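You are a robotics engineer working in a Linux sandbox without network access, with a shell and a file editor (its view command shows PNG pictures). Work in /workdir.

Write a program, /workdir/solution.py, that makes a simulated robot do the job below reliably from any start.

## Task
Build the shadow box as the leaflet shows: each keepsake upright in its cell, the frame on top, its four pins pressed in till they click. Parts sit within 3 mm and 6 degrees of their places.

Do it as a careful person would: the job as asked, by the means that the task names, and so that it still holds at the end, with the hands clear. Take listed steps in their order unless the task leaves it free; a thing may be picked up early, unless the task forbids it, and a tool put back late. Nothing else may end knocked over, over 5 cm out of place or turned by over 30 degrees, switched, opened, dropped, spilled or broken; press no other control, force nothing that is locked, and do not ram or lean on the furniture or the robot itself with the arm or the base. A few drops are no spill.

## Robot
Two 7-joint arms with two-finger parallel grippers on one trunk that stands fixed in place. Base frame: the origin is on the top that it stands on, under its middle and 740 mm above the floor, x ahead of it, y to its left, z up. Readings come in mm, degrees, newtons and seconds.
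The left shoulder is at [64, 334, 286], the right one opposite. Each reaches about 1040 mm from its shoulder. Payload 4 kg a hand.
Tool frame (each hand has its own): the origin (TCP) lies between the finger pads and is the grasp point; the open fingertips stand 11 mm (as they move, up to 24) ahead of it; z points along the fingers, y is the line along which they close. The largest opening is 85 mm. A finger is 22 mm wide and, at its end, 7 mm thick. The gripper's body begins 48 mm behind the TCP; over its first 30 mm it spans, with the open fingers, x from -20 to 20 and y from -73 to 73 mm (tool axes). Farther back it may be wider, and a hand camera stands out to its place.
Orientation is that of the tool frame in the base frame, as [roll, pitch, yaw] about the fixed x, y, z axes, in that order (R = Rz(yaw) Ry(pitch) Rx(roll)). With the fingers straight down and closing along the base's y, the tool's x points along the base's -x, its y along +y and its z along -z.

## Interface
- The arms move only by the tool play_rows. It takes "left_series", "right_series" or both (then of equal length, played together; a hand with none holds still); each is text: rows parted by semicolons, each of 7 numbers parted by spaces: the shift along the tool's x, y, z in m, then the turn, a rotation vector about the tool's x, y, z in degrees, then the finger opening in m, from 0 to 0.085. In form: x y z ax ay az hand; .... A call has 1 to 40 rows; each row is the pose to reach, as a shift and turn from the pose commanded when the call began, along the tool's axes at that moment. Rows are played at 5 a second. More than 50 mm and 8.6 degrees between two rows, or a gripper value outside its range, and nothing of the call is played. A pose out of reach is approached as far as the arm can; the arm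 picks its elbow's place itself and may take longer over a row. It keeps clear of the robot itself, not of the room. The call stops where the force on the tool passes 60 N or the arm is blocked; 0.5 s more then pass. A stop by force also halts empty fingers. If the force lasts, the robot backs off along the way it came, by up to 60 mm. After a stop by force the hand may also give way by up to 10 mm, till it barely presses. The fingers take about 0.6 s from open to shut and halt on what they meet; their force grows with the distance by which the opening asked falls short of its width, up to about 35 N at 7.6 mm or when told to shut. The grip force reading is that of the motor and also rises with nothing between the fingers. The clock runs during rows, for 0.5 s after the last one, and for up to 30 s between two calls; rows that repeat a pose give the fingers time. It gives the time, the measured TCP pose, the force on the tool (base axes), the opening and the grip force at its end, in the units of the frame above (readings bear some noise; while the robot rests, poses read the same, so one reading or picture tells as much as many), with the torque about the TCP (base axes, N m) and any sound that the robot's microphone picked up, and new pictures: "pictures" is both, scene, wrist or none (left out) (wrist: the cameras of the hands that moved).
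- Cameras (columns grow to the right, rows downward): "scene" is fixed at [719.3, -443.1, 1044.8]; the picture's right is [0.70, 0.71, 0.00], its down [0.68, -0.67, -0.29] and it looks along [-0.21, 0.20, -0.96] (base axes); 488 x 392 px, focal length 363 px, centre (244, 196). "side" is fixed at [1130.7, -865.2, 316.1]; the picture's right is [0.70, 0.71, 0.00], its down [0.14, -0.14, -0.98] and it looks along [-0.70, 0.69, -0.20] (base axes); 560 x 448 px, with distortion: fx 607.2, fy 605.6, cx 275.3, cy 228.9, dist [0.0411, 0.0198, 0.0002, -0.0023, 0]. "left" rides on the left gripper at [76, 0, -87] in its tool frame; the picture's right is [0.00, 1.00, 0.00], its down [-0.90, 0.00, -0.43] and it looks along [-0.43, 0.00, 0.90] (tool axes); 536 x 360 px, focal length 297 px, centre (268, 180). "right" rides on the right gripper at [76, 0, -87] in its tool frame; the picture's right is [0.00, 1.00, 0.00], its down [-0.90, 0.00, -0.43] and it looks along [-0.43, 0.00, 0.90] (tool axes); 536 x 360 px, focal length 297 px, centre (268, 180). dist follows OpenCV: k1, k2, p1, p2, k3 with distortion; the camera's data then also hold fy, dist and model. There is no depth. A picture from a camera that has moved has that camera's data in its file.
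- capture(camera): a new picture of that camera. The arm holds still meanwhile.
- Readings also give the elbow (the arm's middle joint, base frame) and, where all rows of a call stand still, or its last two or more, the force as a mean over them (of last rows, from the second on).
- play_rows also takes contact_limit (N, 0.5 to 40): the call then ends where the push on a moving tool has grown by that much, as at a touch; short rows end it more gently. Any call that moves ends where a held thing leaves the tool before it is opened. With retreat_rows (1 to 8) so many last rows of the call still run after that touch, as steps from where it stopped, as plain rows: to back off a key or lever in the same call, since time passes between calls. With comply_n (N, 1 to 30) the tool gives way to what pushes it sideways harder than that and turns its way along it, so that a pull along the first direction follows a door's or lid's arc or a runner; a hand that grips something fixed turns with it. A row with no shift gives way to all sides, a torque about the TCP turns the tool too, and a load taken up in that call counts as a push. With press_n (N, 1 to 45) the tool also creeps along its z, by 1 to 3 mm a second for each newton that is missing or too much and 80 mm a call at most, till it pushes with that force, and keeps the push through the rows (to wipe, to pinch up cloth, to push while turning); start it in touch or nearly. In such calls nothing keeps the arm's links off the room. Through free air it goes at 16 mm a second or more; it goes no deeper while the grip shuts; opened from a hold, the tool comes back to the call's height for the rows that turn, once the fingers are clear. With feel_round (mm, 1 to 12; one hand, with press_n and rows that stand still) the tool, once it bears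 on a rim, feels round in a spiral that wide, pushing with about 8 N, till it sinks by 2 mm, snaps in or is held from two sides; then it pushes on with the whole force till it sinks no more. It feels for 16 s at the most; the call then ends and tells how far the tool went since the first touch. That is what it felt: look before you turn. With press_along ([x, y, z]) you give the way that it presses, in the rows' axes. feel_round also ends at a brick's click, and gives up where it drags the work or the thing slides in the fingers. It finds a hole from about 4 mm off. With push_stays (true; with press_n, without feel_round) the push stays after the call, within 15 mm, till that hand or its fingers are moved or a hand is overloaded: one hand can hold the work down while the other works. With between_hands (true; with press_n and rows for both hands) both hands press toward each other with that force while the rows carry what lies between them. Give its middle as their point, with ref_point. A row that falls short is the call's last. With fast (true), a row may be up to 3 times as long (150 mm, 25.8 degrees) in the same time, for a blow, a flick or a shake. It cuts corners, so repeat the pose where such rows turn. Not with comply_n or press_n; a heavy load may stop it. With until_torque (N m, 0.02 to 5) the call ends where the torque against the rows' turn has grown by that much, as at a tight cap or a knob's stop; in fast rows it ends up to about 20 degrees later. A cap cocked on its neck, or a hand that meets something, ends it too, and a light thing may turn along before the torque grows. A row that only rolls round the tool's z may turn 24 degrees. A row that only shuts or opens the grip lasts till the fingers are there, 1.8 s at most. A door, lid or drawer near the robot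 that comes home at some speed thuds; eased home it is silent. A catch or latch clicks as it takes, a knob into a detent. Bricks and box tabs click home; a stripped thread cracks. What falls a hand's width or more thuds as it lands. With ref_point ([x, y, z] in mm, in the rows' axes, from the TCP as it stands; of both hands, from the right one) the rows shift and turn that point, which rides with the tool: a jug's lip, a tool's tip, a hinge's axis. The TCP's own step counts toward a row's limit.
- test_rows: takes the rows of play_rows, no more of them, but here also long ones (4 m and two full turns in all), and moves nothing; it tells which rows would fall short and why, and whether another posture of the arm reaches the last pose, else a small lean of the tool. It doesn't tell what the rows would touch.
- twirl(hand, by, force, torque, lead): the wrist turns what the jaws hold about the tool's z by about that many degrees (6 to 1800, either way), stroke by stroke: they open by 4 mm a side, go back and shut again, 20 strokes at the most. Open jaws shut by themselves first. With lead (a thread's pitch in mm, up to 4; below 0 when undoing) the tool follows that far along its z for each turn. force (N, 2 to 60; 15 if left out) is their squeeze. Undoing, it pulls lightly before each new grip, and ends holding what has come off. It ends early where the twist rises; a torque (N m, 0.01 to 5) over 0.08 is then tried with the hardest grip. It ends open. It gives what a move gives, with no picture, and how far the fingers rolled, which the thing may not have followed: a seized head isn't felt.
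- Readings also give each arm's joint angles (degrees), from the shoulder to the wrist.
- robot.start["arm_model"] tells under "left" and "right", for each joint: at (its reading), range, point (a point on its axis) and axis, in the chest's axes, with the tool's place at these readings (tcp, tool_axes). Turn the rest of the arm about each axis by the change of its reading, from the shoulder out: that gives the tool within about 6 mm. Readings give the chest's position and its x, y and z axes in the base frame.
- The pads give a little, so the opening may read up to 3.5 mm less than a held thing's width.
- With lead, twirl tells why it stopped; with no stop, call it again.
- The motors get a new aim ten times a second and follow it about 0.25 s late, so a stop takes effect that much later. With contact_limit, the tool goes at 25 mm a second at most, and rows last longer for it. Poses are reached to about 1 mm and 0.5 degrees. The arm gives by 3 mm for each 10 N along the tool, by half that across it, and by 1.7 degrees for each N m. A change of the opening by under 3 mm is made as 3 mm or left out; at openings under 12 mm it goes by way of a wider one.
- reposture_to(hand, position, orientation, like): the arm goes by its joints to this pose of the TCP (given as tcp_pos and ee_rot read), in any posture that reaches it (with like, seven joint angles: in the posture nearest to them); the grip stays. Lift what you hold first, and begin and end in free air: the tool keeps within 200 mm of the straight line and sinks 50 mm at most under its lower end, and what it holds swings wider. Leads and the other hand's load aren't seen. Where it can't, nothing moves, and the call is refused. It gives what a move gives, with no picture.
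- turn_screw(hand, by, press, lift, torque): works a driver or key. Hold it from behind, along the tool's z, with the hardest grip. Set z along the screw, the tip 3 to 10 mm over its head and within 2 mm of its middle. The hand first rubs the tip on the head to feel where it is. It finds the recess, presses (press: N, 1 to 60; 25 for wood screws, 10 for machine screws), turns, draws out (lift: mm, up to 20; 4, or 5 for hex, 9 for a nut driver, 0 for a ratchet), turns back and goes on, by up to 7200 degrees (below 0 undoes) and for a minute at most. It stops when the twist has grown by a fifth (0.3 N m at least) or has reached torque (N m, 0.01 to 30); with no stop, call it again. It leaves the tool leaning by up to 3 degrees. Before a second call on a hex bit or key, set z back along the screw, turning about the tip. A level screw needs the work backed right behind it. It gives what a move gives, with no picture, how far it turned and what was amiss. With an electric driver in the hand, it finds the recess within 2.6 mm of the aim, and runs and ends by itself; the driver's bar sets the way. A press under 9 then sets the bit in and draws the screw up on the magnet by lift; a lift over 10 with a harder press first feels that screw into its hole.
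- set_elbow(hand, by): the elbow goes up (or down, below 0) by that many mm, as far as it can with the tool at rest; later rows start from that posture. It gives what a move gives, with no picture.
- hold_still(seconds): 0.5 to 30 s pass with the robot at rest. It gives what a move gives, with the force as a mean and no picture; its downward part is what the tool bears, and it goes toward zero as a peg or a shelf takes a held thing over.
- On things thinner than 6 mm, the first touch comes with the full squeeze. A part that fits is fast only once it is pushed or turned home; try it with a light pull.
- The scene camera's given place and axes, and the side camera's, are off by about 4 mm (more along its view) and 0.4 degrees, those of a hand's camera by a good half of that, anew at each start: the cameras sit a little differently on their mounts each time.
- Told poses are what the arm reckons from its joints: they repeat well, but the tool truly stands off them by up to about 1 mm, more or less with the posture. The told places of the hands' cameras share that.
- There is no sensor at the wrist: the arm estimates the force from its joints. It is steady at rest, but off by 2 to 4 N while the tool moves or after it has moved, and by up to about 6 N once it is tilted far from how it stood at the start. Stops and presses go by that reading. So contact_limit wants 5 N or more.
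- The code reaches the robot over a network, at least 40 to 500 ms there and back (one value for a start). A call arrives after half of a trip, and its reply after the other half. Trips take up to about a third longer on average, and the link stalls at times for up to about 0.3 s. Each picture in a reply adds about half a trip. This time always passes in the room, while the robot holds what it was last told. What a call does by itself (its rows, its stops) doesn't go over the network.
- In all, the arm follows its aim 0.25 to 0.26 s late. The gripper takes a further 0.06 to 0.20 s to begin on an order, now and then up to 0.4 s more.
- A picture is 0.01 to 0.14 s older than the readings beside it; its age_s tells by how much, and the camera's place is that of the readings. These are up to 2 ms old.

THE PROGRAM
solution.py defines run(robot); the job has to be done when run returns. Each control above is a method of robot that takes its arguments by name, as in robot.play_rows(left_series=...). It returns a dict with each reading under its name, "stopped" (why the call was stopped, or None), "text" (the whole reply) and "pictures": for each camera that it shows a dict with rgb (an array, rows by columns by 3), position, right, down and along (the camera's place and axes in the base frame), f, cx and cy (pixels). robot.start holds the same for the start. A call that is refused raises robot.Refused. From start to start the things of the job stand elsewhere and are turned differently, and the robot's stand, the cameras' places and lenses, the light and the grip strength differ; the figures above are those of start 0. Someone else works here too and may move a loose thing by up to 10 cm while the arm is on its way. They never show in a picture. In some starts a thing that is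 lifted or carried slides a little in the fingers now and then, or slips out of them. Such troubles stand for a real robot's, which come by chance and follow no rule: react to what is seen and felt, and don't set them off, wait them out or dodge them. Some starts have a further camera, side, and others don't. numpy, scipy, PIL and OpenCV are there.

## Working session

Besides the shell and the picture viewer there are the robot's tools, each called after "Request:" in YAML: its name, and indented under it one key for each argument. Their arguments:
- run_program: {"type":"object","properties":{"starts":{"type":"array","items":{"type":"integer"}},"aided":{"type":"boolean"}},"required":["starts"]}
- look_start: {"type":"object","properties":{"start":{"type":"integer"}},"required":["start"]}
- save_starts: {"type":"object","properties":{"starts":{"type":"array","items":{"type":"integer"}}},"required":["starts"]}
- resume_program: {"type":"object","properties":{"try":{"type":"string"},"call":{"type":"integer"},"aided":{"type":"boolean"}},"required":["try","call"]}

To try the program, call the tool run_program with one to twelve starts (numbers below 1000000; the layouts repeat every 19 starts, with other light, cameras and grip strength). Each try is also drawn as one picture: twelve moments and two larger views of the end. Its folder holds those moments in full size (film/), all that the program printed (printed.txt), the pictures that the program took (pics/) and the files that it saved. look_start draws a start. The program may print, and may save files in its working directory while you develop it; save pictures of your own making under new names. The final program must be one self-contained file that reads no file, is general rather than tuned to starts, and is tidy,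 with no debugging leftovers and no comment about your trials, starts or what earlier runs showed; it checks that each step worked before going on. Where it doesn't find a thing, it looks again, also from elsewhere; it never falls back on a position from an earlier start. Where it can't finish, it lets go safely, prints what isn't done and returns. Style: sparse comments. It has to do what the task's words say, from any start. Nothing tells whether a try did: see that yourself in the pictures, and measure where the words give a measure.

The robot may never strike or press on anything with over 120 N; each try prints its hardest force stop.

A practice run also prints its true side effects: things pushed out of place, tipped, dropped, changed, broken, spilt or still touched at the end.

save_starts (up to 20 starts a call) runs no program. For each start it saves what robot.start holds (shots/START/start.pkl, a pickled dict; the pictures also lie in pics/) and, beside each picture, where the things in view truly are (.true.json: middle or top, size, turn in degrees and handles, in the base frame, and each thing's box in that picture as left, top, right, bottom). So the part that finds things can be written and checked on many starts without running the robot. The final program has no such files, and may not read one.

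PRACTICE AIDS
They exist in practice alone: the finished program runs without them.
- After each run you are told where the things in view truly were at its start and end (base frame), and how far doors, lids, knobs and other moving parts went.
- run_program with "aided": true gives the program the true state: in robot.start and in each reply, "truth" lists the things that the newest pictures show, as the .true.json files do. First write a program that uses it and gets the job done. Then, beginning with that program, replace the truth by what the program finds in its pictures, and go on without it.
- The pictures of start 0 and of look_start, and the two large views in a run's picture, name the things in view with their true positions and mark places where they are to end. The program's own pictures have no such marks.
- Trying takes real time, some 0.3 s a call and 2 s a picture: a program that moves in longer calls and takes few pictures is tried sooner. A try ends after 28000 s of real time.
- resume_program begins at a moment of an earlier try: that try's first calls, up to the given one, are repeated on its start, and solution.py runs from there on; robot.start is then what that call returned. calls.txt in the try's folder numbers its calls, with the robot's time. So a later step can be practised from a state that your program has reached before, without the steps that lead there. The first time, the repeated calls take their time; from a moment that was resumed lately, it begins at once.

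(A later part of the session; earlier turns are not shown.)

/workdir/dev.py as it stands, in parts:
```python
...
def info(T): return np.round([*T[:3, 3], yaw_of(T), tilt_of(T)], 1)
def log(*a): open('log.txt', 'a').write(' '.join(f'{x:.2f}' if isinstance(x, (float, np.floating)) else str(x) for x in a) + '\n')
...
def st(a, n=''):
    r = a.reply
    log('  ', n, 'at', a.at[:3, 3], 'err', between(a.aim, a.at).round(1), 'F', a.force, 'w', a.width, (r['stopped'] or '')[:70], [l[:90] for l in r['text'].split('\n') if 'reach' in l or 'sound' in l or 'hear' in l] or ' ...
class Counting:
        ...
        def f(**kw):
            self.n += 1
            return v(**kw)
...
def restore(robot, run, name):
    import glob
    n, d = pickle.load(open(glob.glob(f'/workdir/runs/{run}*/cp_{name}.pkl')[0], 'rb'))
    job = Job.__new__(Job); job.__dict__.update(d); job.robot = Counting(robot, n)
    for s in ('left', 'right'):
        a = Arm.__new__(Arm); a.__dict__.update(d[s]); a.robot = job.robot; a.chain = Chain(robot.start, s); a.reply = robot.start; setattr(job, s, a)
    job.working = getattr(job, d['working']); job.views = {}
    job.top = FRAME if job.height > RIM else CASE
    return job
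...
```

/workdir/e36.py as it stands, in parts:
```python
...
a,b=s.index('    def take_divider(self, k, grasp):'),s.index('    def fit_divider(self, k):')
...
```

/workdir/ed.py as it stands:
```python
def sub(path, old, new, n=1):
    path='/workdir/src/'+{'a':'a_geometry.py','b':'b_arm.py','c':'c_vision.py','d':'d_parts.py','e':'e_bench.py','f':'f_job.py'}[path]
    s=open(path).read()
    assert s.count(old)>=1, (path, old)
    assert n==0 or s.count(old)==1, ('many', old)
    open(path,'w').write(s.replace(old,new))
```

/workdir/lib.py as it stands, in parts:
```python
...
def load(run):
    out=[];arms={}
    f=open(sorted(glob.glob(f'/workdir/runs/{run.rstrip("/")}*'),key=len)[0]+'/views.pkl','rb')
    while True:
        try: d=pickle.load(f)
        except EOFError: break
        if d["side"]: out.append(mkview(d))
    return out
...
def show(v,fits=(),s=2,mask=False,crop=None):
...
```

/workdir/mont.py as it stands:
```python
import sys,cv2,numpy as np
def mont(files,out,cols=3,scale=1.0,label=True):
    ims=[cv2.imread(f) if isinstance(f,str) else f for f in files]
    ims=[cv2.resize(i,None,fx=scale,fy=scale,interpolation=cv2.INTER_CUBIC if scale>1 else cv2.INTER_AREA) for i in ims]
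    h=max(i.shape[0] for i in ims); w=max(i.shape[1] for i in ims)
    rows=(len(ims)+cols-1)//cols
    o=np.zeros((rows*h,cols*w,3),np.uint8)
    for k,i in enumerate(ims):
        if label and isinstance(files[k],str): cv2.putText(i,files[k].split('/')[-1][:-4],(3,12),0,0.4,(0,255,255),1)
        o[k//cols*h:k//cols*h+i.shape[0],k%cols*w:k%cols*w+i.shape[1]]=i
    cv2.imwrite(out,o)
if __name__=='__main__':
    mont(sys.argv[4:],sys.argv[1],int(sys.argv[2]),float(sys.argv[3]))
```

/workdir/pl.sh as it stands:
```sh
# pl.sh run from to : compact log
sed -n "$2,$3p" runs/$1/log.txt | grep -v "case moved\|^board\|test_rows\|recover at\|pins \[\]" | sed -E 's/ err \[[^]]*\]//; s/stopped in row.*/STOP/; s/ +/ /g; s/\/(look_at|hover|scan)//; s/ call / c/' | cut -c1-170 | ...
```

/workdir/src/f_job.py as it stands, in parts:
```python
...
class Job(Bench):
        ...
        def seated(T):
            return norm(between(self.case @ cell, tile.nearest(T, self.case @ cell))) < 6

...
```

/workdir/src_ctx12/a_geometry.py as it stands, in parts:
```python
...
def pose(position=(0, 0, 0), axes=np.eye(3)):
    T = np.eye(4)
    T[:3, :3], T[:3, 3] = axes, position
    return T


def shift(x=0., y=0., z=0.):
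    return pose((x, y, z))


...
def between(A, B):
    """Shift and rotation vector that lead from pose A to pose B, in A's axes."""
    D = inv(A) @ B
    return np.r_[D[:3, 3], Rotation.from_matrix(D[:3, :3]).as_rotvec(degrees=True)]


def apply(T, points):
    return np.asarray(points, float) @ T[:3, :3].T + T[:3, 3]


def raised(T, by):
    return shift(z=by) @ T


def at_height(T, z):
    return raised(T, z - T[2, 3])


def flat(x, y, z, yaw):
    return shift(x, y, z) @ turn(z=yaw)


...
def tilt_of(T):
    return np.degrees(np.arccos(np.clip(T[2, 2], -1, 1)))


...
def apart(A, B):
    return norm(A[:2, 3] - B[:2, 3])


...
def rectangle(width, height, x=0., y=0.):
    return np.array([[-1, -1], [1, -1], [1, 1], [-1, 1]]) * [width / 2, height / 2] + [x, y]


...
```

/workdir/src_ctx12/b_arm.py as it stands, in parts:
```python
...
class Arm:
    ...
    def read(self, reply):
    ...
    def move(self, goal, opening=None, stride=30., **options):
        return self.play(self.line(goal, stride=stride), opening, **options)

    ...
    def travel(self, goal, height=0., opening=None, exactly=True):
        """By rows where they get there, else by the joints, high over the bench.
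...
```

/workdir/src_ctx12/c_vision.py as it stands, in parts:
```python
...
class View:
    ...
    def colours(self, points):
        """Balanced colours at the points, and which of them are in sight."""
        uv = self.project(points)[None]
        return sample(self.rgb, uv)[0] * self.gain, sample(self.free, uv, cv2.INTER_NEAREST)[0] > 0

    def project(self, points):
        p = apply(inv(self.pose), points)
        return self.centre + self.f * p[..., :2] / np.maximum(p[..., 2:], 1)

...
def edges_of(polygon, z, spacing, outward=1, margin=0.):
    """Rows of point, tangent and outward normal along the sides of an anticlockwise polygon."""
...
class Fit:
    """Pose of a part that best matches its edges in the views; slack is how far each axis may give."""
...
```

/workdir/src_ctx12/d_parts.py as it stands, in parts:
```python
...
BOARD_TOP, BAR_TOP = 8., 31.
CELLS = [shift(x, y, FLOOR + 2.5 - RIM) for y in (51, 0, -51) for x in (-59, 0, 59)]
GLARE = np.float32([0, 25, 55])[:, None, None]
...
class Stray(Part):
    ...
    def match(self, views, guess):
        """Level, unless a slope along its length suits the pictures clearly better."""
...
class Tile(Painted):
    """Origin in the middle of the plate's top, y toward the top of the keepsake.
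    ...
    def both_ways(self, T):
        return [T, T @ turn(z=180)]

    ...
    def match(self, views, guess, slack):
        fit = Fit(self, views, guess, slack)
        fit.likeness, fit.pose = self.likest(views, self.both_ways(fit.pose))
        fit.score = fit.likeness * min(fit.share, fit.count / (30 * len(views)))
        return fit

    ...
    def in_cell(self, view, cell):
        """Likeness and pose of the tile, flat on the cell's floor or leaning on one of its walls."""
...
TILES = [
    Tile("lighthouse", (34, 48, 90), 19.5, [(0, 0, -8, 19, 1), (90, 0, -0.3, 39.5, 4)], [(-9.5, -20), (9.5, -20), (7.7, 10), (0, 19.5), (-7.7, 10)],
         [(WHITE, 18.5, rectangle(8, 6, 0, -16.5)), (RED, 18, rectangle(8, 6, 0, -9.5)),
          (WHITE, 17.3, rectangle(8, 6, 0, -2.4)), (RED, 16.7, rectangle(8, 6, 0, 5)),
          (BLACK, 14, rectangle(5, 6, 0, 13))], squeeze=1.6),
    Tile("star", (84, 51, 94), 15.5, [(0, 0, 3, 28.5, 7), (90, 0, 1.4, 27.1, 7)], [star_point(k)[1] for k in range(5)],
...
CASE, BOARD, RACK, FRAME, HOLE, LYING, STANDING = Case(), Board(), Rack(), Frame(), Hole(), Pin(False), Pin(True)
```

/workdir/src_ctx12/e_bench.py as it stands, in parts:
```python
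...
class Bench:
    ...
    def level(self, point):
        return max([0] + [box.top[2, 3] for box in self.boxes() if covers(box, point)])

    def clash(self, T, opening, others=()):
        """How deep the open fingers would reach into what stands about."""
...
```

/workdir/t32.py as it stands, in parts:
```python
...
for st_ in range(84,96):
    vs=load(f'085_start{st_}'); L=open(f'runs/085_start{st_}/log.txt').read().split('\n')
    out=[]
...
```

View /workdir/v/a.png

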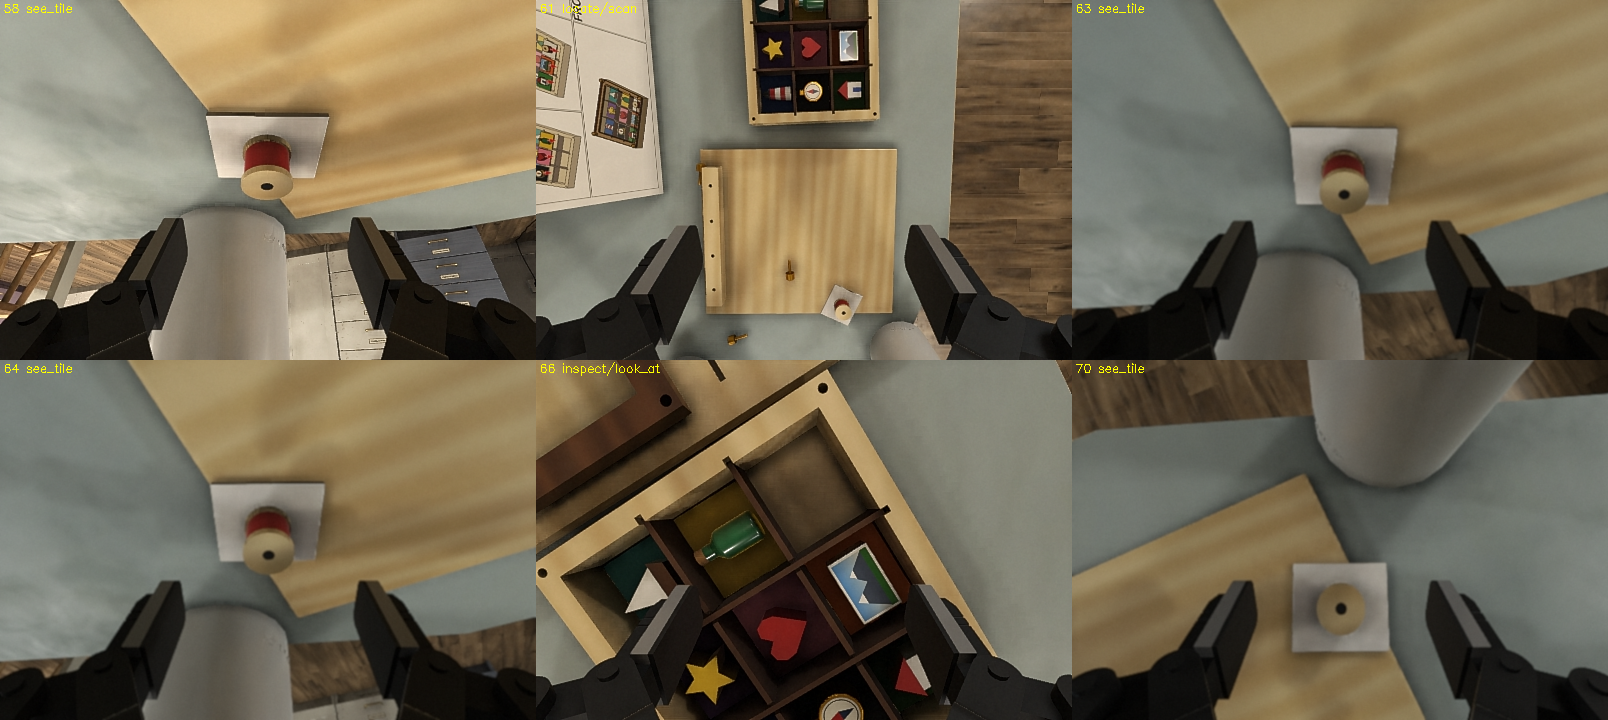

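```bash
cd /workdir && awk '$1>=327 && $1<=337' runs/088_start103/trace.txt | sed -E 's/q \[[^]]*\]//; s/ +/ /g' | cut -c1-330; echo; awk '$1>=344 && $1<=352' runs/088_start104/trace.txt | sed -E 's/q \[[^]]*\]//; s/ +/ /g' | cut -c1-400
```

```text
327 594.4 right at [ 138.3 -234.4 68.5] rot [180.0, 29.0, 65.5] F [-0.2 0.8 -0.7] w 70.1 []
329 595.5 right at [ 138.7 -234.7 58.7] rot [180.0, 27.4, 65.0] F [-0.7 2.2 -1.1] w 36.0 []
330 597.3 right at [ 138.8 -234.3 36.5] rot [179.9, 27.4, 65.0] F [0.1 1.8 1. ] w 36.0 []
331 598.7 right at [ 138.7 -234.6 37.1] rot [-180.0, 27.5, 65.1] F [-1.6 0.1 3.3] w 25.9 []
332 600.1 right at [ 138.8 -234.5 37.3] rot [-180.0, 27.5, 65.1] F [-0.8 0.3 5.3] w 23.7 []
333 601.3 right at [ 139. -234.2 37. ] rot [-180.0, 27.5, 65.1] F [-1.5 0.6 5.1] w 26.9 []
334 603.1 right at [ 139.2 -234.2 36.6] rot [-179.9, 27.5, 65.1] F [-0.4 2.1 3.2] w 31.7 []
335 605.0 right at [ 139.6 -234.5 37.1] rot [-179.9, 27.6, 65.1] F [ 0.3 0.9 -0.4] w 36.8 []
336 607.1 right at [ 138.8 -234.5 79.3] rot [-179.9, 27.5, 65.1] F [-1.5 1.2 -1.7] w 37.1 []
337 610.7 right at [ 488.2 -224.5 161.9] rot [179.9, -15.0, 60.1] F [-0.3 0. 1.2] w 85.1 []

344 622.3 right at [ 136.4 -210.4 69.4] rot [179.7, 29.9, 82.6] F [ 0.2 -2.8 0.9] w 70.0 []
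346 623.4 right at [ 137.9 -212.8 58.5] rot [-179.7, 27.6, 83.5] F [-1.4 -2.8 -0.6] w 36.0 []
347 625.2 right at [ 138. -212.2 36.4] rot [-179.8, 27.6, 83.5] F [-1.2 -4.4 0.9] w 36.0 []
348 626.7 right at [ 138.2 -212. 37.1] rot [-179.8, 27.6, 83.5] F [-0.8 -3.4 2.5] w 26.4 []
349 628.4 right at [ 138.7 -211.7 37.3] rot [-180.0, 27.1, 83.4] F [ 0.5 -0.7 4.2] w 23.2 ['stopped in row 3 (right hand): the held thing left the tool; the commanded pose is now the measured one']
350 630.2 right at [ 138.6 -211.6 37.3] rot [-179.8, 27.2, 83.5] F [-0.1 -1.2 0.6] w 28.0 []
351 632.3 right at [ 139.2 -212. 80.3] rot [-179.8, 27.1, 83.5] F [ 0.1 -3.7 -0.1] w 28.0 []
352 635.3 right at [ 506.1 -210.8 161.8] rot [-179.8, -15.2, 89.9] F [-1.6 -0.2 -0.6] w 85.2 []
```

```bash
cd /workdir && for r in runs/0[6-8]*_start*/log.txt; do awk -v r=$r '/^STEP/{s=($3=="spool")} s&&/gripped at|SETBACK|  seen/{printf "%s | ", $0} END{print r}' $r | sed -E 's/ +/ /g; s/gripped at \[[^]]*\] err/G/g; s/SETBACK the spool//g; s/runs\///; s/\/log.txt//' | grep seen | cut -c1-330; done | tail -50
```

```text
 seen [ 163.1 -207.9 10.3 -179.9 2.5] 0.92 | G [-0.7 -0.2 -1. 0.2 -0.2 0.1] F [ 0.5 -1.3 3.6] w 23.50 | 060_start70
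 seen [ 119.8 -198. 9.9 -155.1 12.8] 0.89 | seen [ 119.3 -198.7 9.5 24.8 14.3] 0.97 | G [-0.1 0.2 -0.1 -0. 0. 0.1] F [ 0. -0.8 1.8] w 23.60 | 060_start71
 seen [ 163. -206.9 10.5 0.1 2.5] 0.97 | G [-0.6 0.6 -0.6 0. -0.2 0.1] F [ 0.2 -3. 2.3] w 23.50 | 065_start72
 seen [ 108.3 -212.2 8.1 -22.6 10.4] 0.91 | seen [ 108.8 -211.2 8.3 -23.1 9.6] 0.83 | G [ 0.6 -0.2 -0.5 -0.3 0. 0. ] F [-0.1 -0.7 5.2] w 23.70 | 065_start74
 seen [ 129.7 -229.4 10.6 81.1 2.2] 0.89 | G [ 0.4 -0. -0.1 -0.2 -0.1 0.2] F [-0.5 -1. -0.1] w 23.60 | seen [ 332.1 -107.3 9.9 0.3 2.5] 0.88 | G [-0.5 -0.1 -0.6 0.1 0. -0.3] F [-1.1 0.5 2.7] w 23.60 | 065_start76
 seen [ 154.5 -219.4 6.5 -90.7 10.6] 0.97 | seen [ 154.6 -219.5 6.6 -90.5 10.5] 0.97 | G [ 0.1 -0.1 -0.6 0.2 0.1 -0.2] F [-1. -0.1 1.3] w 23.60 |  it slipped out of the fingers | seen [ 298.4 -178.5 10. -178.2 2.5] 0.71 | G [ 0. 0.4 -0.5 0. 0. -0.2] F [ 1. -0.2 2. ] w 23.60 | seen [ 586.6 -101.7 29.8 93.9 5. ] 0.04 | G [ 0. -0.8
 seen [ 163.2 -204.3 10.2 180. 2.9] 0.94 | G [-0.1 -0.4 -0.5 -0.1 -0.1 -0.1] F [ 0.7 -0.7 2.4] w 23.60 | 065_start78
 seen [ 163.1 -206.4 10.5 -179.9 2.4] 0.93 | G [-0.4 -0.7 -0.9 -0.2 -0.1 -0.2] F [-0.3 1.4 5.9] w 23.50 | 065_start79
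 seen [ 162.5 -206.1 10.4 -179.9 2.6] 0.95 | G [-0.5 0.7 -1. 0. 0.1 0.1] F [-1.3 1.3 6.1] w 23.40 | 065_start80
 seen [ 119.4 -197.9 9.7 37.3 11.6] 0.98 | seen [ 119.4 -197.7 9.5 -142.8 11.9] 0.94 | G [ 0.2 0.4 -0.5 -0. 0.2 -0.1] F [-0.2 0.7 2.9] w 23.10 | seen [ 332.3 -102.9 10.2 0.1 3.2] 0.93 | G [-0.2 -0.4 -0.6 -0.2 0.1 -0. ] F [ 1.3 -0.1 2.4] w 23.50 | 065_start81
 seen [ 193.8 -169.9 10.5 -0.2 2.4] 0.94 | G [-0.3 0.2 -0.4 -0.1 0. -0. ] F [-2.5 0.1 0.3] w 23.50 | 065_start82
 seen [ 214. -205.8 10.9 0.2 2.7] 0.93 | G [ 0.2 0.5 -0.4 -0.1 0. 0.2] F [0. 0.7 2.5] w 23.50 | 065_start83
 seen [ 135.4 -238.8 10.4 154.5 2.3] 0.77 | G [-0.6 0.4 -1.1 0. 0.1 0. ] F [-3.2 0.7 0.9] w 23.50 | 085_start84
 seen [ 136.4 -217.7 10.6 173.1 2.6] 0.94 | G [-0.1 0.1 -0.8 -0.1 0.2 -0.2] F [-2.2 0.1 4.1] w 23.80 | 085_start85
 seen [ 570.4 -242.2 38.4 2.2 3.3] 0.03 |  it is no longer where it was | seen [ 570.5 -241.9 38.7 -177.9 4.6] 0.04 |  it is no longer where it was | seen [ 283.4 -127.9 10.3 42.8 0.9] 0.87 | G [ 0.9 -0.3 0. 0.1 0.1 -0.1] F [-0.7 -0.4 1.7] w 23.50 | 085_start86
 seen [ 163.6 -204.2 10.6 -0. 2.9] 0.82 | G [-0.1 -0. -0.5 -0.1 -0.3 -0.2] F [0.9 0.9 6.2] w 23.90 | 085_start87
 seen [ 162.9 -206.2 10.4 0.5 2.5] 0.97 | G [-0.6 0.1 -1. -0.3 -0.1 -0.1] F [ 1.5 -0.9 -2.1] w 23.50 | 085_start88
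 seen [ 162.9 -206.7 10.7 -179.7 2.5] 0.98 | G [-0.1 0.4 -0.7 0.2 -0.1 0.1] F [ 2.2 -3.9 -1.6] w 23.50 | 085_start89
 seen [ 120. -197.4 9. -155.2 10. ] 0.73 | seen [ 120.2 -198.3 9.9 -154.9 12.9] 0.86 |  something is in the way of the fingers | seen [ 120.1 -198.2 9.7 25.2 12.9] 0.97 | seen [ 120.2 -198.4 9.6 25. 13. ] 0.67 | G [-0.2 0.1 -0.4 0. 0. 0.1] F [ 0.4 -1.3 1. ] w 23.70 | 085_start90
 seen [ 163. -206.3 10.6 -179.5 2.7] 0.93 | G [-0.1 0.5 -1. 0.1 -0.1 -0.3] F [-0.3 0. 1.9] w 23.70 | 085_start91
 seen [ 218.9 -205.5 10.1 0.6 2.7] 0.89 | G [ 0.4 -0.1 -0.9 0.1 -0.1 0.2] F [-1.1 0.2 4.4] w 22.80 | 085_start92
 seen [ 171.7 -215.5 9.9 -67.6 2.4] 0.95 | G [-0.1 0.4 -0.6 0.1 -0.2 -0. ] F [ 0.6 -0.6 1.8] w 23.70 | 085_start94
 seen [ 130. -229.3 10.6 -98.6 2. ] 0.91 | G [-0.7 0.2 -0.5 -0.1 -0.1 -0.1] F [-0.4 1.8 1.9] w 23.50 | seen [ 328.1 -108. 10.4 -179.7 2.6] 0.95 | G [-0.2 -0.1 0.1 0.2 -0. -0.2] F [-0.9 -1.3 -0.3] w 23.50 | 085_start95
 seen [ 119.1 -198.2 9.4 -142.7 11.7] 0.99 | seen [ 119.4 -198.4 9.4 -142.6 10.7] 0.99 | G [ 0.1 -0.5 -0.4 -0.2 -0.1 0.2] F [-2.1 2.1 0.6] w 23.50 | seen [ 330.4 -107.2 10.2 -179.7 2. ] 0.76 | G [-0. -0.8 -0.5 0.1 0.1 -0.2] F [ 0.7 -3.3 2.6] w 23.50 | 088_start100
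 seen [ 192.3 -169.1 10.3 0. 2.7] 0.96 | G [-0.5 -0.2 -0.5 0.3 -0.2 -0. ] F [-0.4 0.6 -0.1] w 23.70 | 088_start101
 seen [ 212.3 -206.2 10.7 -0.5 2.4] 0.95 | G [-0.3 0.1 -0.2 0.2 0.1 -0.3] F [-3. 0.1 0.7] w 23.60 | 088_start102
 seen [ 136.8 -238.3 10.7 -25.2 2.6] 0.85 | G [ 0.4 0.4 -0.1 -0. -0.1 -0.3] F [-0.4 2.1 3.2] w 31.70 |  it was not gripped | seen [ 136. -242.7 3.5 154.8 3.2] 0.80 | seen [ 135.7 -242.8 3.9 154.8 2. ] 0.82 |  something is in the way of the fingers | seen [ 136.2 -241.8 2.8 154.3 4.9] 0.73 | seen [ 136.7 -238.7 6.6 155.2 14.3] 0.
 seen [ 137.6 -216.6 10.3 -6.8 2.6] 0.93 |  it slipped out of the fingers | seen [ 138.5 -222.8 5.9 174.4 0.4] 0.96 | seen [ 138.3 -222.6 5.7 174.5 0.2] 0.96 |  something is in the way of the fingers | seen [ 137.1 -221.4 4.4 174.5 1.3] 0.96 | seen [ 137.5 -221.8 5.1 -5.5 0.9] 0.96 |  something is in the way of the fingers | see
 seen [ 282.5 -128.2 10.3 -137.2 2.8] 0.92 | G [ 0.3 -0.1 0.1 0.1 0. 0. ] F [-1. -0.8 1.2] w 23.60 | 088_start105
 seen [ 163.3 -204.8 10.3 179.8 2.7] 0.90 | G [-0. 0.2 -0.2 0.1 0. 0.1] F [0.5 0.8 1.2] w 23.50 | 088_start106
 seen [ 155.1 -219.4 6.6 -90. 11.2] 0.95 | seen [ 155.4 -219.7 6.8 89.9 10.7] 0.87 | G [-0.5 0.2 0.5 0.1 0.2 0.1] F [ 1.1 -0.9 -0.5] w 23.70 | 088_start96
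 seen [ 163.1 -204.2 10.6 179.9 3. ] 0.90 | G [-0. -0.3 -0.5 -0.1 0. 0. ] F [ 0.4 0.1 -0.1] w 23.70 | 088_start97
 seen [ 163.9 -206.7 10.5 0.4 2.5] 0.95 | G [-0.1 0. -0.8 -0.1 -0.1 -0. ] F [0.3 3. 2.8] w 23.50 | 088_start98
 seen [ 163.1 -207.9 10.5 1. 2.3] 0.96 | G [-0.5 0.1 -1. -0. -0.1 0.2] F [ 0.1 0.1 -0.8] w 23.50 | 088_start99
```

```bash
cd /workdir && n=$(grep -n "#86 see_tile" runs/088_start104/log.txt | head -1 | cut -d: -f1); ./pl.sh 088_start104 $n $((n+26)) | cut -c1-260; n=$(grep -n "STEP the compass" runs/088_start106/log.txt | head -1 | cut -d: -f1); ./pl.sh 088_start106 $n $((n+62)) | cut -c1-230; cat > t39.py <<'EOF'
from lib import *
import re
for r in sorted(glob.glob('runs/08[58]_start*'))+sorted(glob.glob('runs/065_start*')):
    L=open(r+'/log.txt').read().split('\n'); on=False; ks=[]
    for i,l in enumerate(L):
        if l.startswith('STEP'): on='spool' in l
        m=re.match(r'\s+#(\d+) inspect',l)
        if on and m: ks.append((int(m[1]),next((x for x in L[i:i+4] if 'rests' in x),'')))
    if not ks: continue
    try: case=pickle.load(open(r+'/cp_6.pkl','rb'))[1]['case']
    except: continue
    vs=load(r[5:]); out=[]
    for k,l in ks:
        v=vs[k]; f=Fit(CASE,[v],case,[9,9,.7,.05,.05,3]); c=f.pose@CELLS[8]
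        lk,T=TILES[8].in_cell(v,c)
        col=v.colours(apply(T,edges_of(rectangle(42,34),0,4)[:,:3]))[0]
        out.append((k,round(float(lk),2),round(float(tilt_of(T))),round(float(np.percentile(col[:,2]/(col[:,0]+1),70)),2)))
    print(r[5:],out)
EOF
python3 t39.py
```

```text
 #86 see_tile l c463 seen [ 139.9 -217.7 9.4 174.6 4.7] 0.90
 plan left 1.75 1.25 24
 #87 see_tile l c481 seen [ 139.7 -217.6 9. -5.2 5.7] 0.86
 gripped at [ 140.6 -218.6 37.2] F [ 1.6 -2. 0.6] w 23.60 
 laid at [ 330.8 -106.5 37.2] F [ 0.5 -1.1 1.2] w 23.60 STOP
 plan right 0.30 0.00 24
 #88 see_tile r c500 seen [ 332.3 -109.8 3.3 -150.8 3. ] 0.88
 gripped at [ 330.1 -106.5 35.4] F [-0.5 -1.6 -1.3] w 22.80 
 elbow right [ 25.3 52.3 37.9 79.3 -40.3 73.1 -66.7]
STEP the compass 492.50
 located [ 112.7 -103.7 8.4 57.1 2.4] 0.39
 #45 look_at_case r c270 located [ 467.3 -267.9 37.7 10.1 1. ] 0.29
 #46 locate r c273 located [ 112.7 -103.7 8.4 57.1 2.3] 0.40
 #47 locate r c276 located [ 112.7 -103.7 8.4 57.1 2.3] 0.40
 #48 locate l c282 located [ 112.6 -104.6 7.5 56.9 2. ] 0.42
 #49 locate r c288 located [ 112.6 -104.6 7.5 56.9 2. ] 0.42
 #50 locate l c294 located [ 112.6 -106.2 7.5 55.2 2.5] 0.44
 #51 locate r c300 located [ 112.6 -106.2 7.5 55.2 2.5] 0.44
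 #52 bring_near r c303 relay 4.26 2.32 [[332.0, -107.0, 8.0], [266.0, -195.0, 8.0], [232.0, -217.0, 8.0], [180.0, -269.0, 8.0]]
 plan left 2.32 0.00 26
 #53 see_tile l c309 seen [ 113.2 -104.6 7.1 56. 11.1] 0.51
 plan left 2.27 0.25 26
 #54 see_tile l c312 seen [ 113.1 -104.7 7.2 56. 11.1] 0.47
SETBACK the compass it is no longer where it was 
STEP the compass 607.10
 located None 0
 #55 look_at_case r c319 located [ 448.8 -157.9 39.2 99.4 2.1] 0.20
 #56 locate r c322 located [ 443.7 -158.2 36.7 99.8 0.6] 0.39
 #57 locate r c325 located [ 443.7 -158.2 36.7 99.8 0.6] 0.39
 #58 locate l c331 located [ 443.7 -158.2 36.7 99.8 0.6] 0.39
 #59 locate r c337 located [ 443.6 -158.1 36.6 99.7 0.8] 0.39
 #60 locate l c343 located [ 443.6 -158.1 36.6 99.7 0.8] 0.39
 #61 locate r c349 located [ 443.6 -158.1 36.6 99.7 0.8] 0.39
 plan right 1.52 0.00 26
 #62 see_tile r c352 seen [ 445.5 -156.9 38.2 99.9 3.3] 0.19
SETBACK the compass it is no longer where it was 
STEP the compass 698.20
 located None 0
 #63 look_at_case r c356 located [ 467.3 -267.7 37.6 9.9 0.7] 0.30
 #64 locate r c359 located [ 466.1 -264.9 36.3 -170.2 0.2] 0.34
 #65 locate r c362 located [ 466.1 -264.9 36.3 -170.2 0.2] 0.34
 #66 locate l c368
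085_start84 [(60, 0.99, 0, 0.67)]
085_start85 [(59, 0.99, 0, 0.68)]
085_start86 [(71, 0.52, 34, 0.52), (75, 0.59, 34, 0.52), (79, 0.48, 34, 0.51), (83, 0.98, 0, 0.68)]
085_start87 [(89, 0.98, 0, 0.68)]
085_start88 [(87, 0.99, 0, 0.68)]
085_start89 [(69, 0.99, 0, 0.69)]
085_start90 [(73, 0.99, 0, 0.68)]
085_start91 [(61, 0.97, 0, 0.69)]
085_start92 [(67, 0.98, 0, 0.65)]
085_start94 [(63, 0.99, 0, 0.68)]
085_start95 [(69, 0.99, 0, 0.71)]
088_start100 [(69, 0.99, 0, 0.67)]
088_start101 [(59, 0.98, 0, 0.67)]
088_start102 [(64, 0.99, 0, 0.68)]
088_start103 [(60, 0.42, 26, 0.5), (66, 0.49, 34, 0.5), (72, 0.59, 34, 0.51), (86, 0.54, 34, 0.5), (90, 0.56, 34, 0.51), (94, 0.54, 34, 0.51)]
088_start104 [(70, 0.56, 34, 0.5), (74, 0.48, 34, 0.5), (80, 0.59, 34, 0.51), (90, 0.99, 0, 0.69)]
088_start105 [(67, 0.98, 0, 0.7)]
088_start106 [(106, 0.99, 0, 0.66)]
088_start96 [(76, 0.98, 0, 0.67)]
088_start97 [(80, 0.98, 0, 0.63)]
088_start98 [(66, 0.99, 0, 0.66)]
088_start99 [(78, 0.99, 0, 0.66)]Traceback (most recent call last):
  File "/workdir/t39.py", line 12, in <module>
    vs=load(r[5:]); out=[]
  File "/workdir/lib.py", line 6, in load
    f=open(sorted(glob.glob(f'/workdir/runs/{run.rstrip("/")}*'),key=len)[0]+'/views.pkl','rb')
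FileNotFoundError: [Errno 2] No such file or directory: '/workdir/runs/065_start72/views.pkl'
```

```bash
cd /workdir && cat > t40.py <<'EOF'
from lib import *
vs=load('088_start106'); tile=TILES[3]; ims=[]
for k in (46,48,53,54):
    v=vs[k]; T=flat(113,-104.6,7.2,56)
    f=tile.match([v],T,[3,3,4,8,8,6]); print(k,info(f.pose),round(f.share,2),round(f.count),round(f.likeness,2),[np.round(v.colours(apply(f.pose,p))[0].mean(0)) for c,p in tile.probes])
    c=v.project(T[:3,3]); r=90 if k>50 else 45
    ims.append(cv2.resize(show(v,[f],4,crop=(max(0,c[0]-r),max(0,c[1]-r),c[0]+r,c[1]+r)),(500,500)))
mont(ims,'v/a.png',4)
EOF
rm -f v/a.png; python3 t40.py; n=$(grep -n "#66 locate" runs/088_start106/log.txt | head -1 | cut -d: -f1); ./pl.sh 088_start106 $n $((n+62)) | cut -c1-230 | grep -v locate
```

```text
46 [ 111.7 -104.2    4.2   56.    11.7] 0.98 56 0.6 [array([250., 232., 211.], dtype=float32), array([248., 231., 210.], dtype=float32), array([173., 111.,  99.], dtype=float32), array([252., 224., 164.], dtype=float32), array([112.,  96.,  93.], dtype=float32)]
48 [ 111.1 -105.6    1.5   56.    11.6] 0.99 68 0.7 [array([245., 228., 204.], dtype=float32), array([244., 227., 205.], dtype=float32), array([170., 103.,  87.], dtype=float32), array([212., 172., 104.], dtype=float32), array([112.,  92.,  84.], dtype=float32)]
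53 [ 113.3 -104.6    7.1   56.    11.2] 0.97 68 0.53 [array([239., 229., 219.], dtype=float32), array([247., 237., 228.], dtype=float32), array([231., 185., 183.], dtype=float32), array([257., 246., 223.], dtype=float32), array([154., 149., 156.], dtype=float32)]
54 [ 113.1 -104.7    7.2   56.    11.1] 0.97 66 0.49 [array([267., 257., 249.], dtype=float32), array([267., 256., 247.], dtype=float32), array([261., 224., 223.], dtype=float32), array([274., 264., 241.], dtype=float32), array([190., 183., 189.], dtype=float32)]
 plan right 1.52 0.00 26
 #70 see_tile r c390 seen [ 463.6 -277.1 13.6 10.4 5.1] 0.28
 plan right 18.32 0.00 26
 #71 see_tile r c394 seen [ 463.1 -272.8 7.6 -167.7 23.7] 0.16
SETBACK the compass it is no longer where it was 
STEP the compass 788.40
 elbow right [ 57.8 42.2 50.7 88.9 -18.4 66.5 -96.4]
 #79 bring_near r c433 relay 7.26 2.32 [[332.0, -107.0, 8.0], [266.0, -195.0, 8.0], [234.0, -219.0, 8.0], [180.0, -269.0, 8.0]]
 plan left 2.57 0.25 26
 elbow left [ 56.4 47.2 -38.1 95.4 25.7 55.8 111.9]
 #80 see_tile l c441 seen [ 113.5 -105.6 7.4 56. 10.1] 0.73
 plan left 3.02 1.00 26
 #81 see_tile l c444 seen [ 113.4 -105.7 7.1 56. 10.1] 0.77
 gripped at [ 115.4 -109.7 36.3] F [-0.3 1.6 -0.2] w 25.50 
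 laid at [ 340.8 -106.3 38.5] F [ 0. 3.3 -1.2] w 25.50 
 plan right 1.82 0.00 26
 #82 see_tile r c459 seen [ 332.4 -106.5 9.7 89.2 0.4] 0.78
 gripped at [ 332.7 -106.6 39.8] F [-0.8 0.2 0.7] w 25.50 
 #83 set_tile r c465 in hand [-0.93 0.07 2.15 -3.49 -1.88 -1.56] 0.81 33.09 25.50
 entered at [ 514.2 -265.1 54.8] F [ 0. -0.4 -0.2] w 25.50 
 down 14, short by -0.1 at [ 514.3 -264.9 50.5] F [-1. 0.7 0.3] w 25.50 
 elbow right [-36.3 39.6 -36.4 117.1 10.2 21.7 59. ]
 #84 inspect r c473 rests [ 0. 0. 0. 0. -0. 0.] 0.76
 cp 10 c473
STEP the heart 953.20
```

View /workdir/v/a.png

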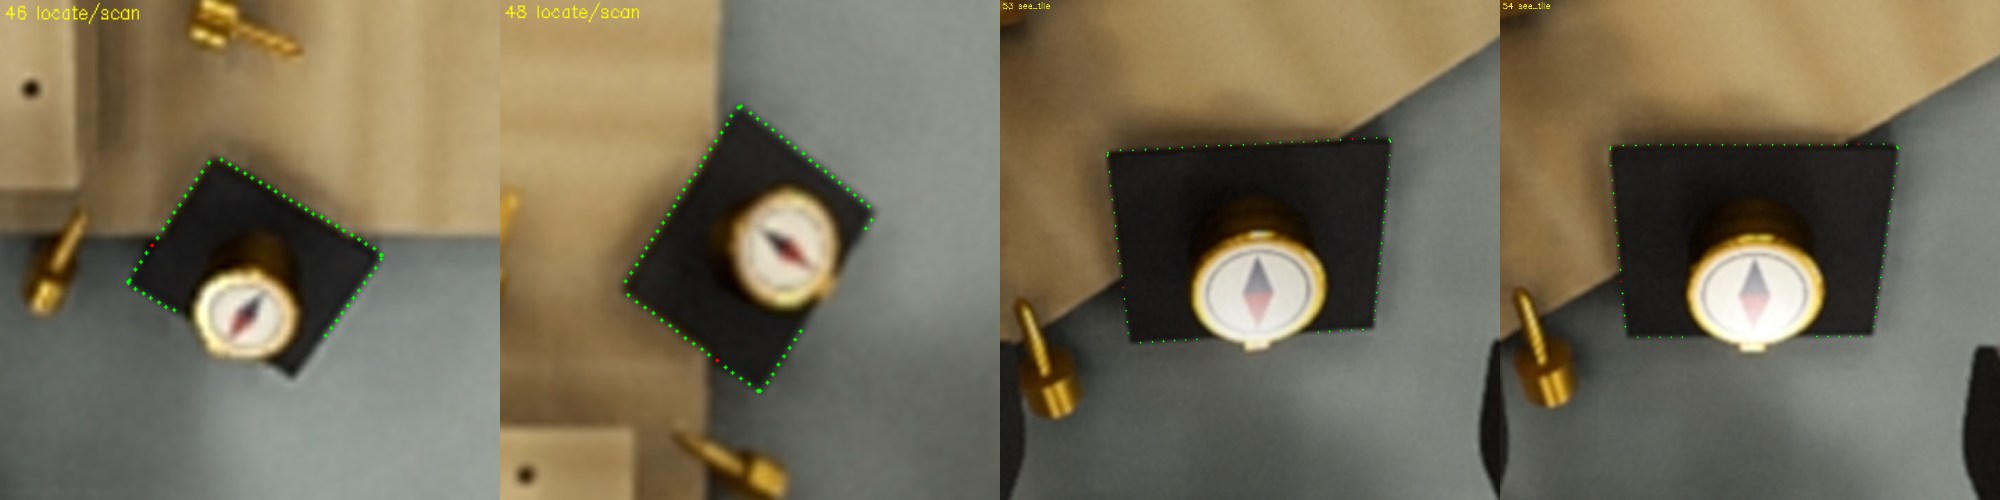

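```bash
cd /workdir && cat > e37.py <<'EOF'
from ed import sub
sub('d','''GLARE = np.float32([0, 25, 55])[:, None, None]
''','')
sub('d','contrast, colour, probes = 10., None, []','contrast, colour, probes, glare = 10., None, [], (0, 25, 55)')
sub('d','np.add(paint, GLARE), 1.5)','np.minimum(np.add.outer(self.glare, [paint]), 255), 1.5)')
sub('d','''class Spool(Tile):''','''class Compass(Tile):
    glare = (0, 25, 55, 100, 140)


class Spool(Tile):''')
sub('d','Tile("compass",','Compass("compass",')
sub('d','''        return min(self.both_ways(T), key=lambda way: norm(between(other, way)[3:]))
''','''        return min(self.both_ways(T), key=lambda way: norm(between(other, way)[3:]))

    def in_cell(self, view, cell):
        """The bare floor passes for its wood, but not for its pale plate."""
        likeness, T = super().in_cell(view, cell)
        plate = view.colours(apply(T, edges_of(rectangle(42, 34), 0, 4)[:, :3]))[0]
        return likeness * (np.mean(plate[:, 2] > 0.57 * plate[:, 0]) > 0.3), T
''')
sub('f','''        z = min(self.level(p) for p in apply(T, Tile.bodies[0])) + 2.5
''','''        z = max(min(self.level(p) for p in apply(T, Tile.bodies[0])), min(self.level(T[:3, 3]), BOARD_TOP)) + 2.5
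''')
sub('f','''            missed = any(apart(fit.pose, T) < 15 for T in self.false)
            return fit.score /''','''            missed = any(apart(fit.pose, T) < 15 for T in self.false)
            if fit.pose[2, 3] < 24 and any(apart(fit.pose, self.case @ cell) < 25 for cell in self.filled):
                return 0.
            return fit.score /''')
sub('f','''            if seated(T):
                return
''','''            if seated(T):
                return self.filled.append(cell)
''')
sub('f','''        self.rack, self.lengthwise = None, 0.
''','''        self.rack, self.lengthwise, self.filled = None, 0., []
''')
sub('f','''        right.travel(raised(goals[0], 25), self.carry, 34)
''','''        self.make_room(goals[0])
''')
sub('f','''    def take_flat(self''','''    def make_room(self, pinch):
        """The shut fingers come down to a flat divider and open there, which eases aside what stands close by."""
        arm = self.working
        low = min((raised(pinch, 7.5) @ shift(0, y) for y in (0, -3, 3)), key=lambda T: self.clash(T, 8))
        arm.travel(raised(low, 40), self.carry, 0)
        arm.move(low, stride=4, contact_limit=8)
        st(arm, 'shut')
        for opening in (12, 20, 28, 38):
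            arm.move(at_height(pinch, arm.aim[2, 3]), opening)
        st(arm, 'spread')

    def take_flat(self''')
EOF
python3 e37.py; sed -i 's/    job = Job.__new__(Job); job.__dict__.update(d);/    job = Job.__new__(Job); job.filled = CELLS[:max(0, 14 - name)]; job.lost = []; job.__dict__.update(d);/' dev.py; python3 t40.py; n=$(grep -n "STEP a short" runs/088_start107/log.txt | head -1 | cut -d: -f1); ./pl.sh 088_start107 $((n-2)) $((n+30)) | cut -c1-230; awk '$1>=105 && $1<=128' runs/088_start107/trace.txt | sed -E 's/q \[[^]]*\]//; s/ +/ /g' | cut -c1-150 | grep -n -A4 "left the"
```

```text
46 [ 111.7 -104.2    4.2   56.    11.7] 0.98 56 0.8 [array([250., 232., 211.], dtype=float32), array([248., 231., 210.], dtype=float32), array([173., 111.,  99.], dtype=float32), array([252., 224., 164.], dtype=float32), array([112.,  96.,  93.], dtype=float32)]
48 [ 111.1 -105.6    1.5   56.    11.6] 0.99 68 0.74 [array([245., 228., 204.], dtype=float32), array([244., 227., 205.], dtype=float32), array([170., 103.,  87.], dtype=float32), array([212., 172., 104.], dtype=float32), array([112.,  92.,  84.], dtype=float32)]
53 [ 113.3 -104.6    7.1   56.    11.2] 0.97 68 0.82 [array([239., 229., 219.], dtype=float32), array([247., 237., 228.], dtype=float32), array([231., 185., 183.], dtype=float32), array([257., 246., 223.], dtype=float32), array([154., 149., 156.], dtype=float32)]
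54 [ 113.1 -104.7    7.2   56.    11.1] 0.97 66 0.79 [array([267., 257., 249.], dtype=float32), array([267., 256., 247.], dtype=float32), array([261., 224., 223.], dtype=float32), array([274., 264., 241.], dtype=float32), array([190., 183., 189.], dtype=float32)]
 down 0.0 at [ 510. -214.9 42.5] F [-1.9 0.1 5.9] w 2.80 
 cp 16 c106
STEP a short divider 209.10
 #24 find_dividers r c109dividers [(157, array([ 746.2, -272.3, 30. , 0.4, 0. ]))]
 #25 take_standing r c112 seen [-0.11 -0.22 0. -0. 0. -0.14] 0.80 60.70
 gripped at [ 741.7 -272.5 41.4] F [-1.9 -1.9 2.5] w 2.80 
SETBACK a short divider it slipped out of the fingers 
STEP a short divider 234.50
 #26 find_dividers r c123dividers [(157, array([ 745.9, -239.4, 30. , 0.3, 0.1]))]
 #27 find_dividers r c126dividers [(157, array([ 745.9, -239.4, 30. , 0.3, 0.1])), (157, array([ 746.4, -239.7, 30. , 0.4, 0. ]))]
 #28 find_dividers r c129dividers [(157, array([ 745.9, -239.4, 30. , 0.3, 0.1])), (157, array([ 746.4, -239.7, 30. , 0.4, 0. ])), (157, array([ 746.3, -239.1, 30. , 0.3, 0.1]))]
 #29 find_dividers r c132dividers [(157, array([ 745.9, -239.4, 30. , 0.3, 0.1])), (157, array([ 746.4, -239.7, 30. , 0.4, 0. ])), (157, array([ 746.3, -239.1, 30. , 0.3, 0.1])), (157, array([ 74
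 #30 find_stray r c136 #31 look_at_case r c138 #32 find_stray r c140 #33 find_stray r c143 stray [ 608.1 -191. 20. 98. 0. ] -> [ 621.2 -198.5 13.4 90.2 0.2] False 0.38
 plan right 22.98 3.98 26
 in the way at [ 622. -277.9 59.1] F [-2.6 -2. 1. ] w 33.60 STOP
SETBACK a short divider something is in the way of the fingers 
STEP a short divider 305.60
 #34 find_dividers r c155
12:118 231.1 right at [ 608.1 -191. 91.6] rot [-180.0, -20.1, -82.0] F [-0.3 0.7 0.5] w 0.0 ['stopped in row 12 (right hand): the held thing left the too
13-119 232.7 right at [ 608.1 -191. 91.4] rot [-180.0, -20.1, -82.0] F [-0.3 0.7 0.5] w 6.0 []
14-120 234.5 right at [ 608.8 -191.5 116.8] rot [-180.0, -20.1, -82.0] F [-1. 0.3 1.1] w 6.0 []
15-121 237.7 right at [ 677.8 -237. 129.1] rot [168.6, -0.5, 4.0] F [-2. -0.8 2.1] w 85.2 []
16-122 240.9 right at [ 747.5 -283.3 141.7] rot [-179.9, 3.0, 90.1] F [-1.5 0.6 1.2] w 85.2 []
```

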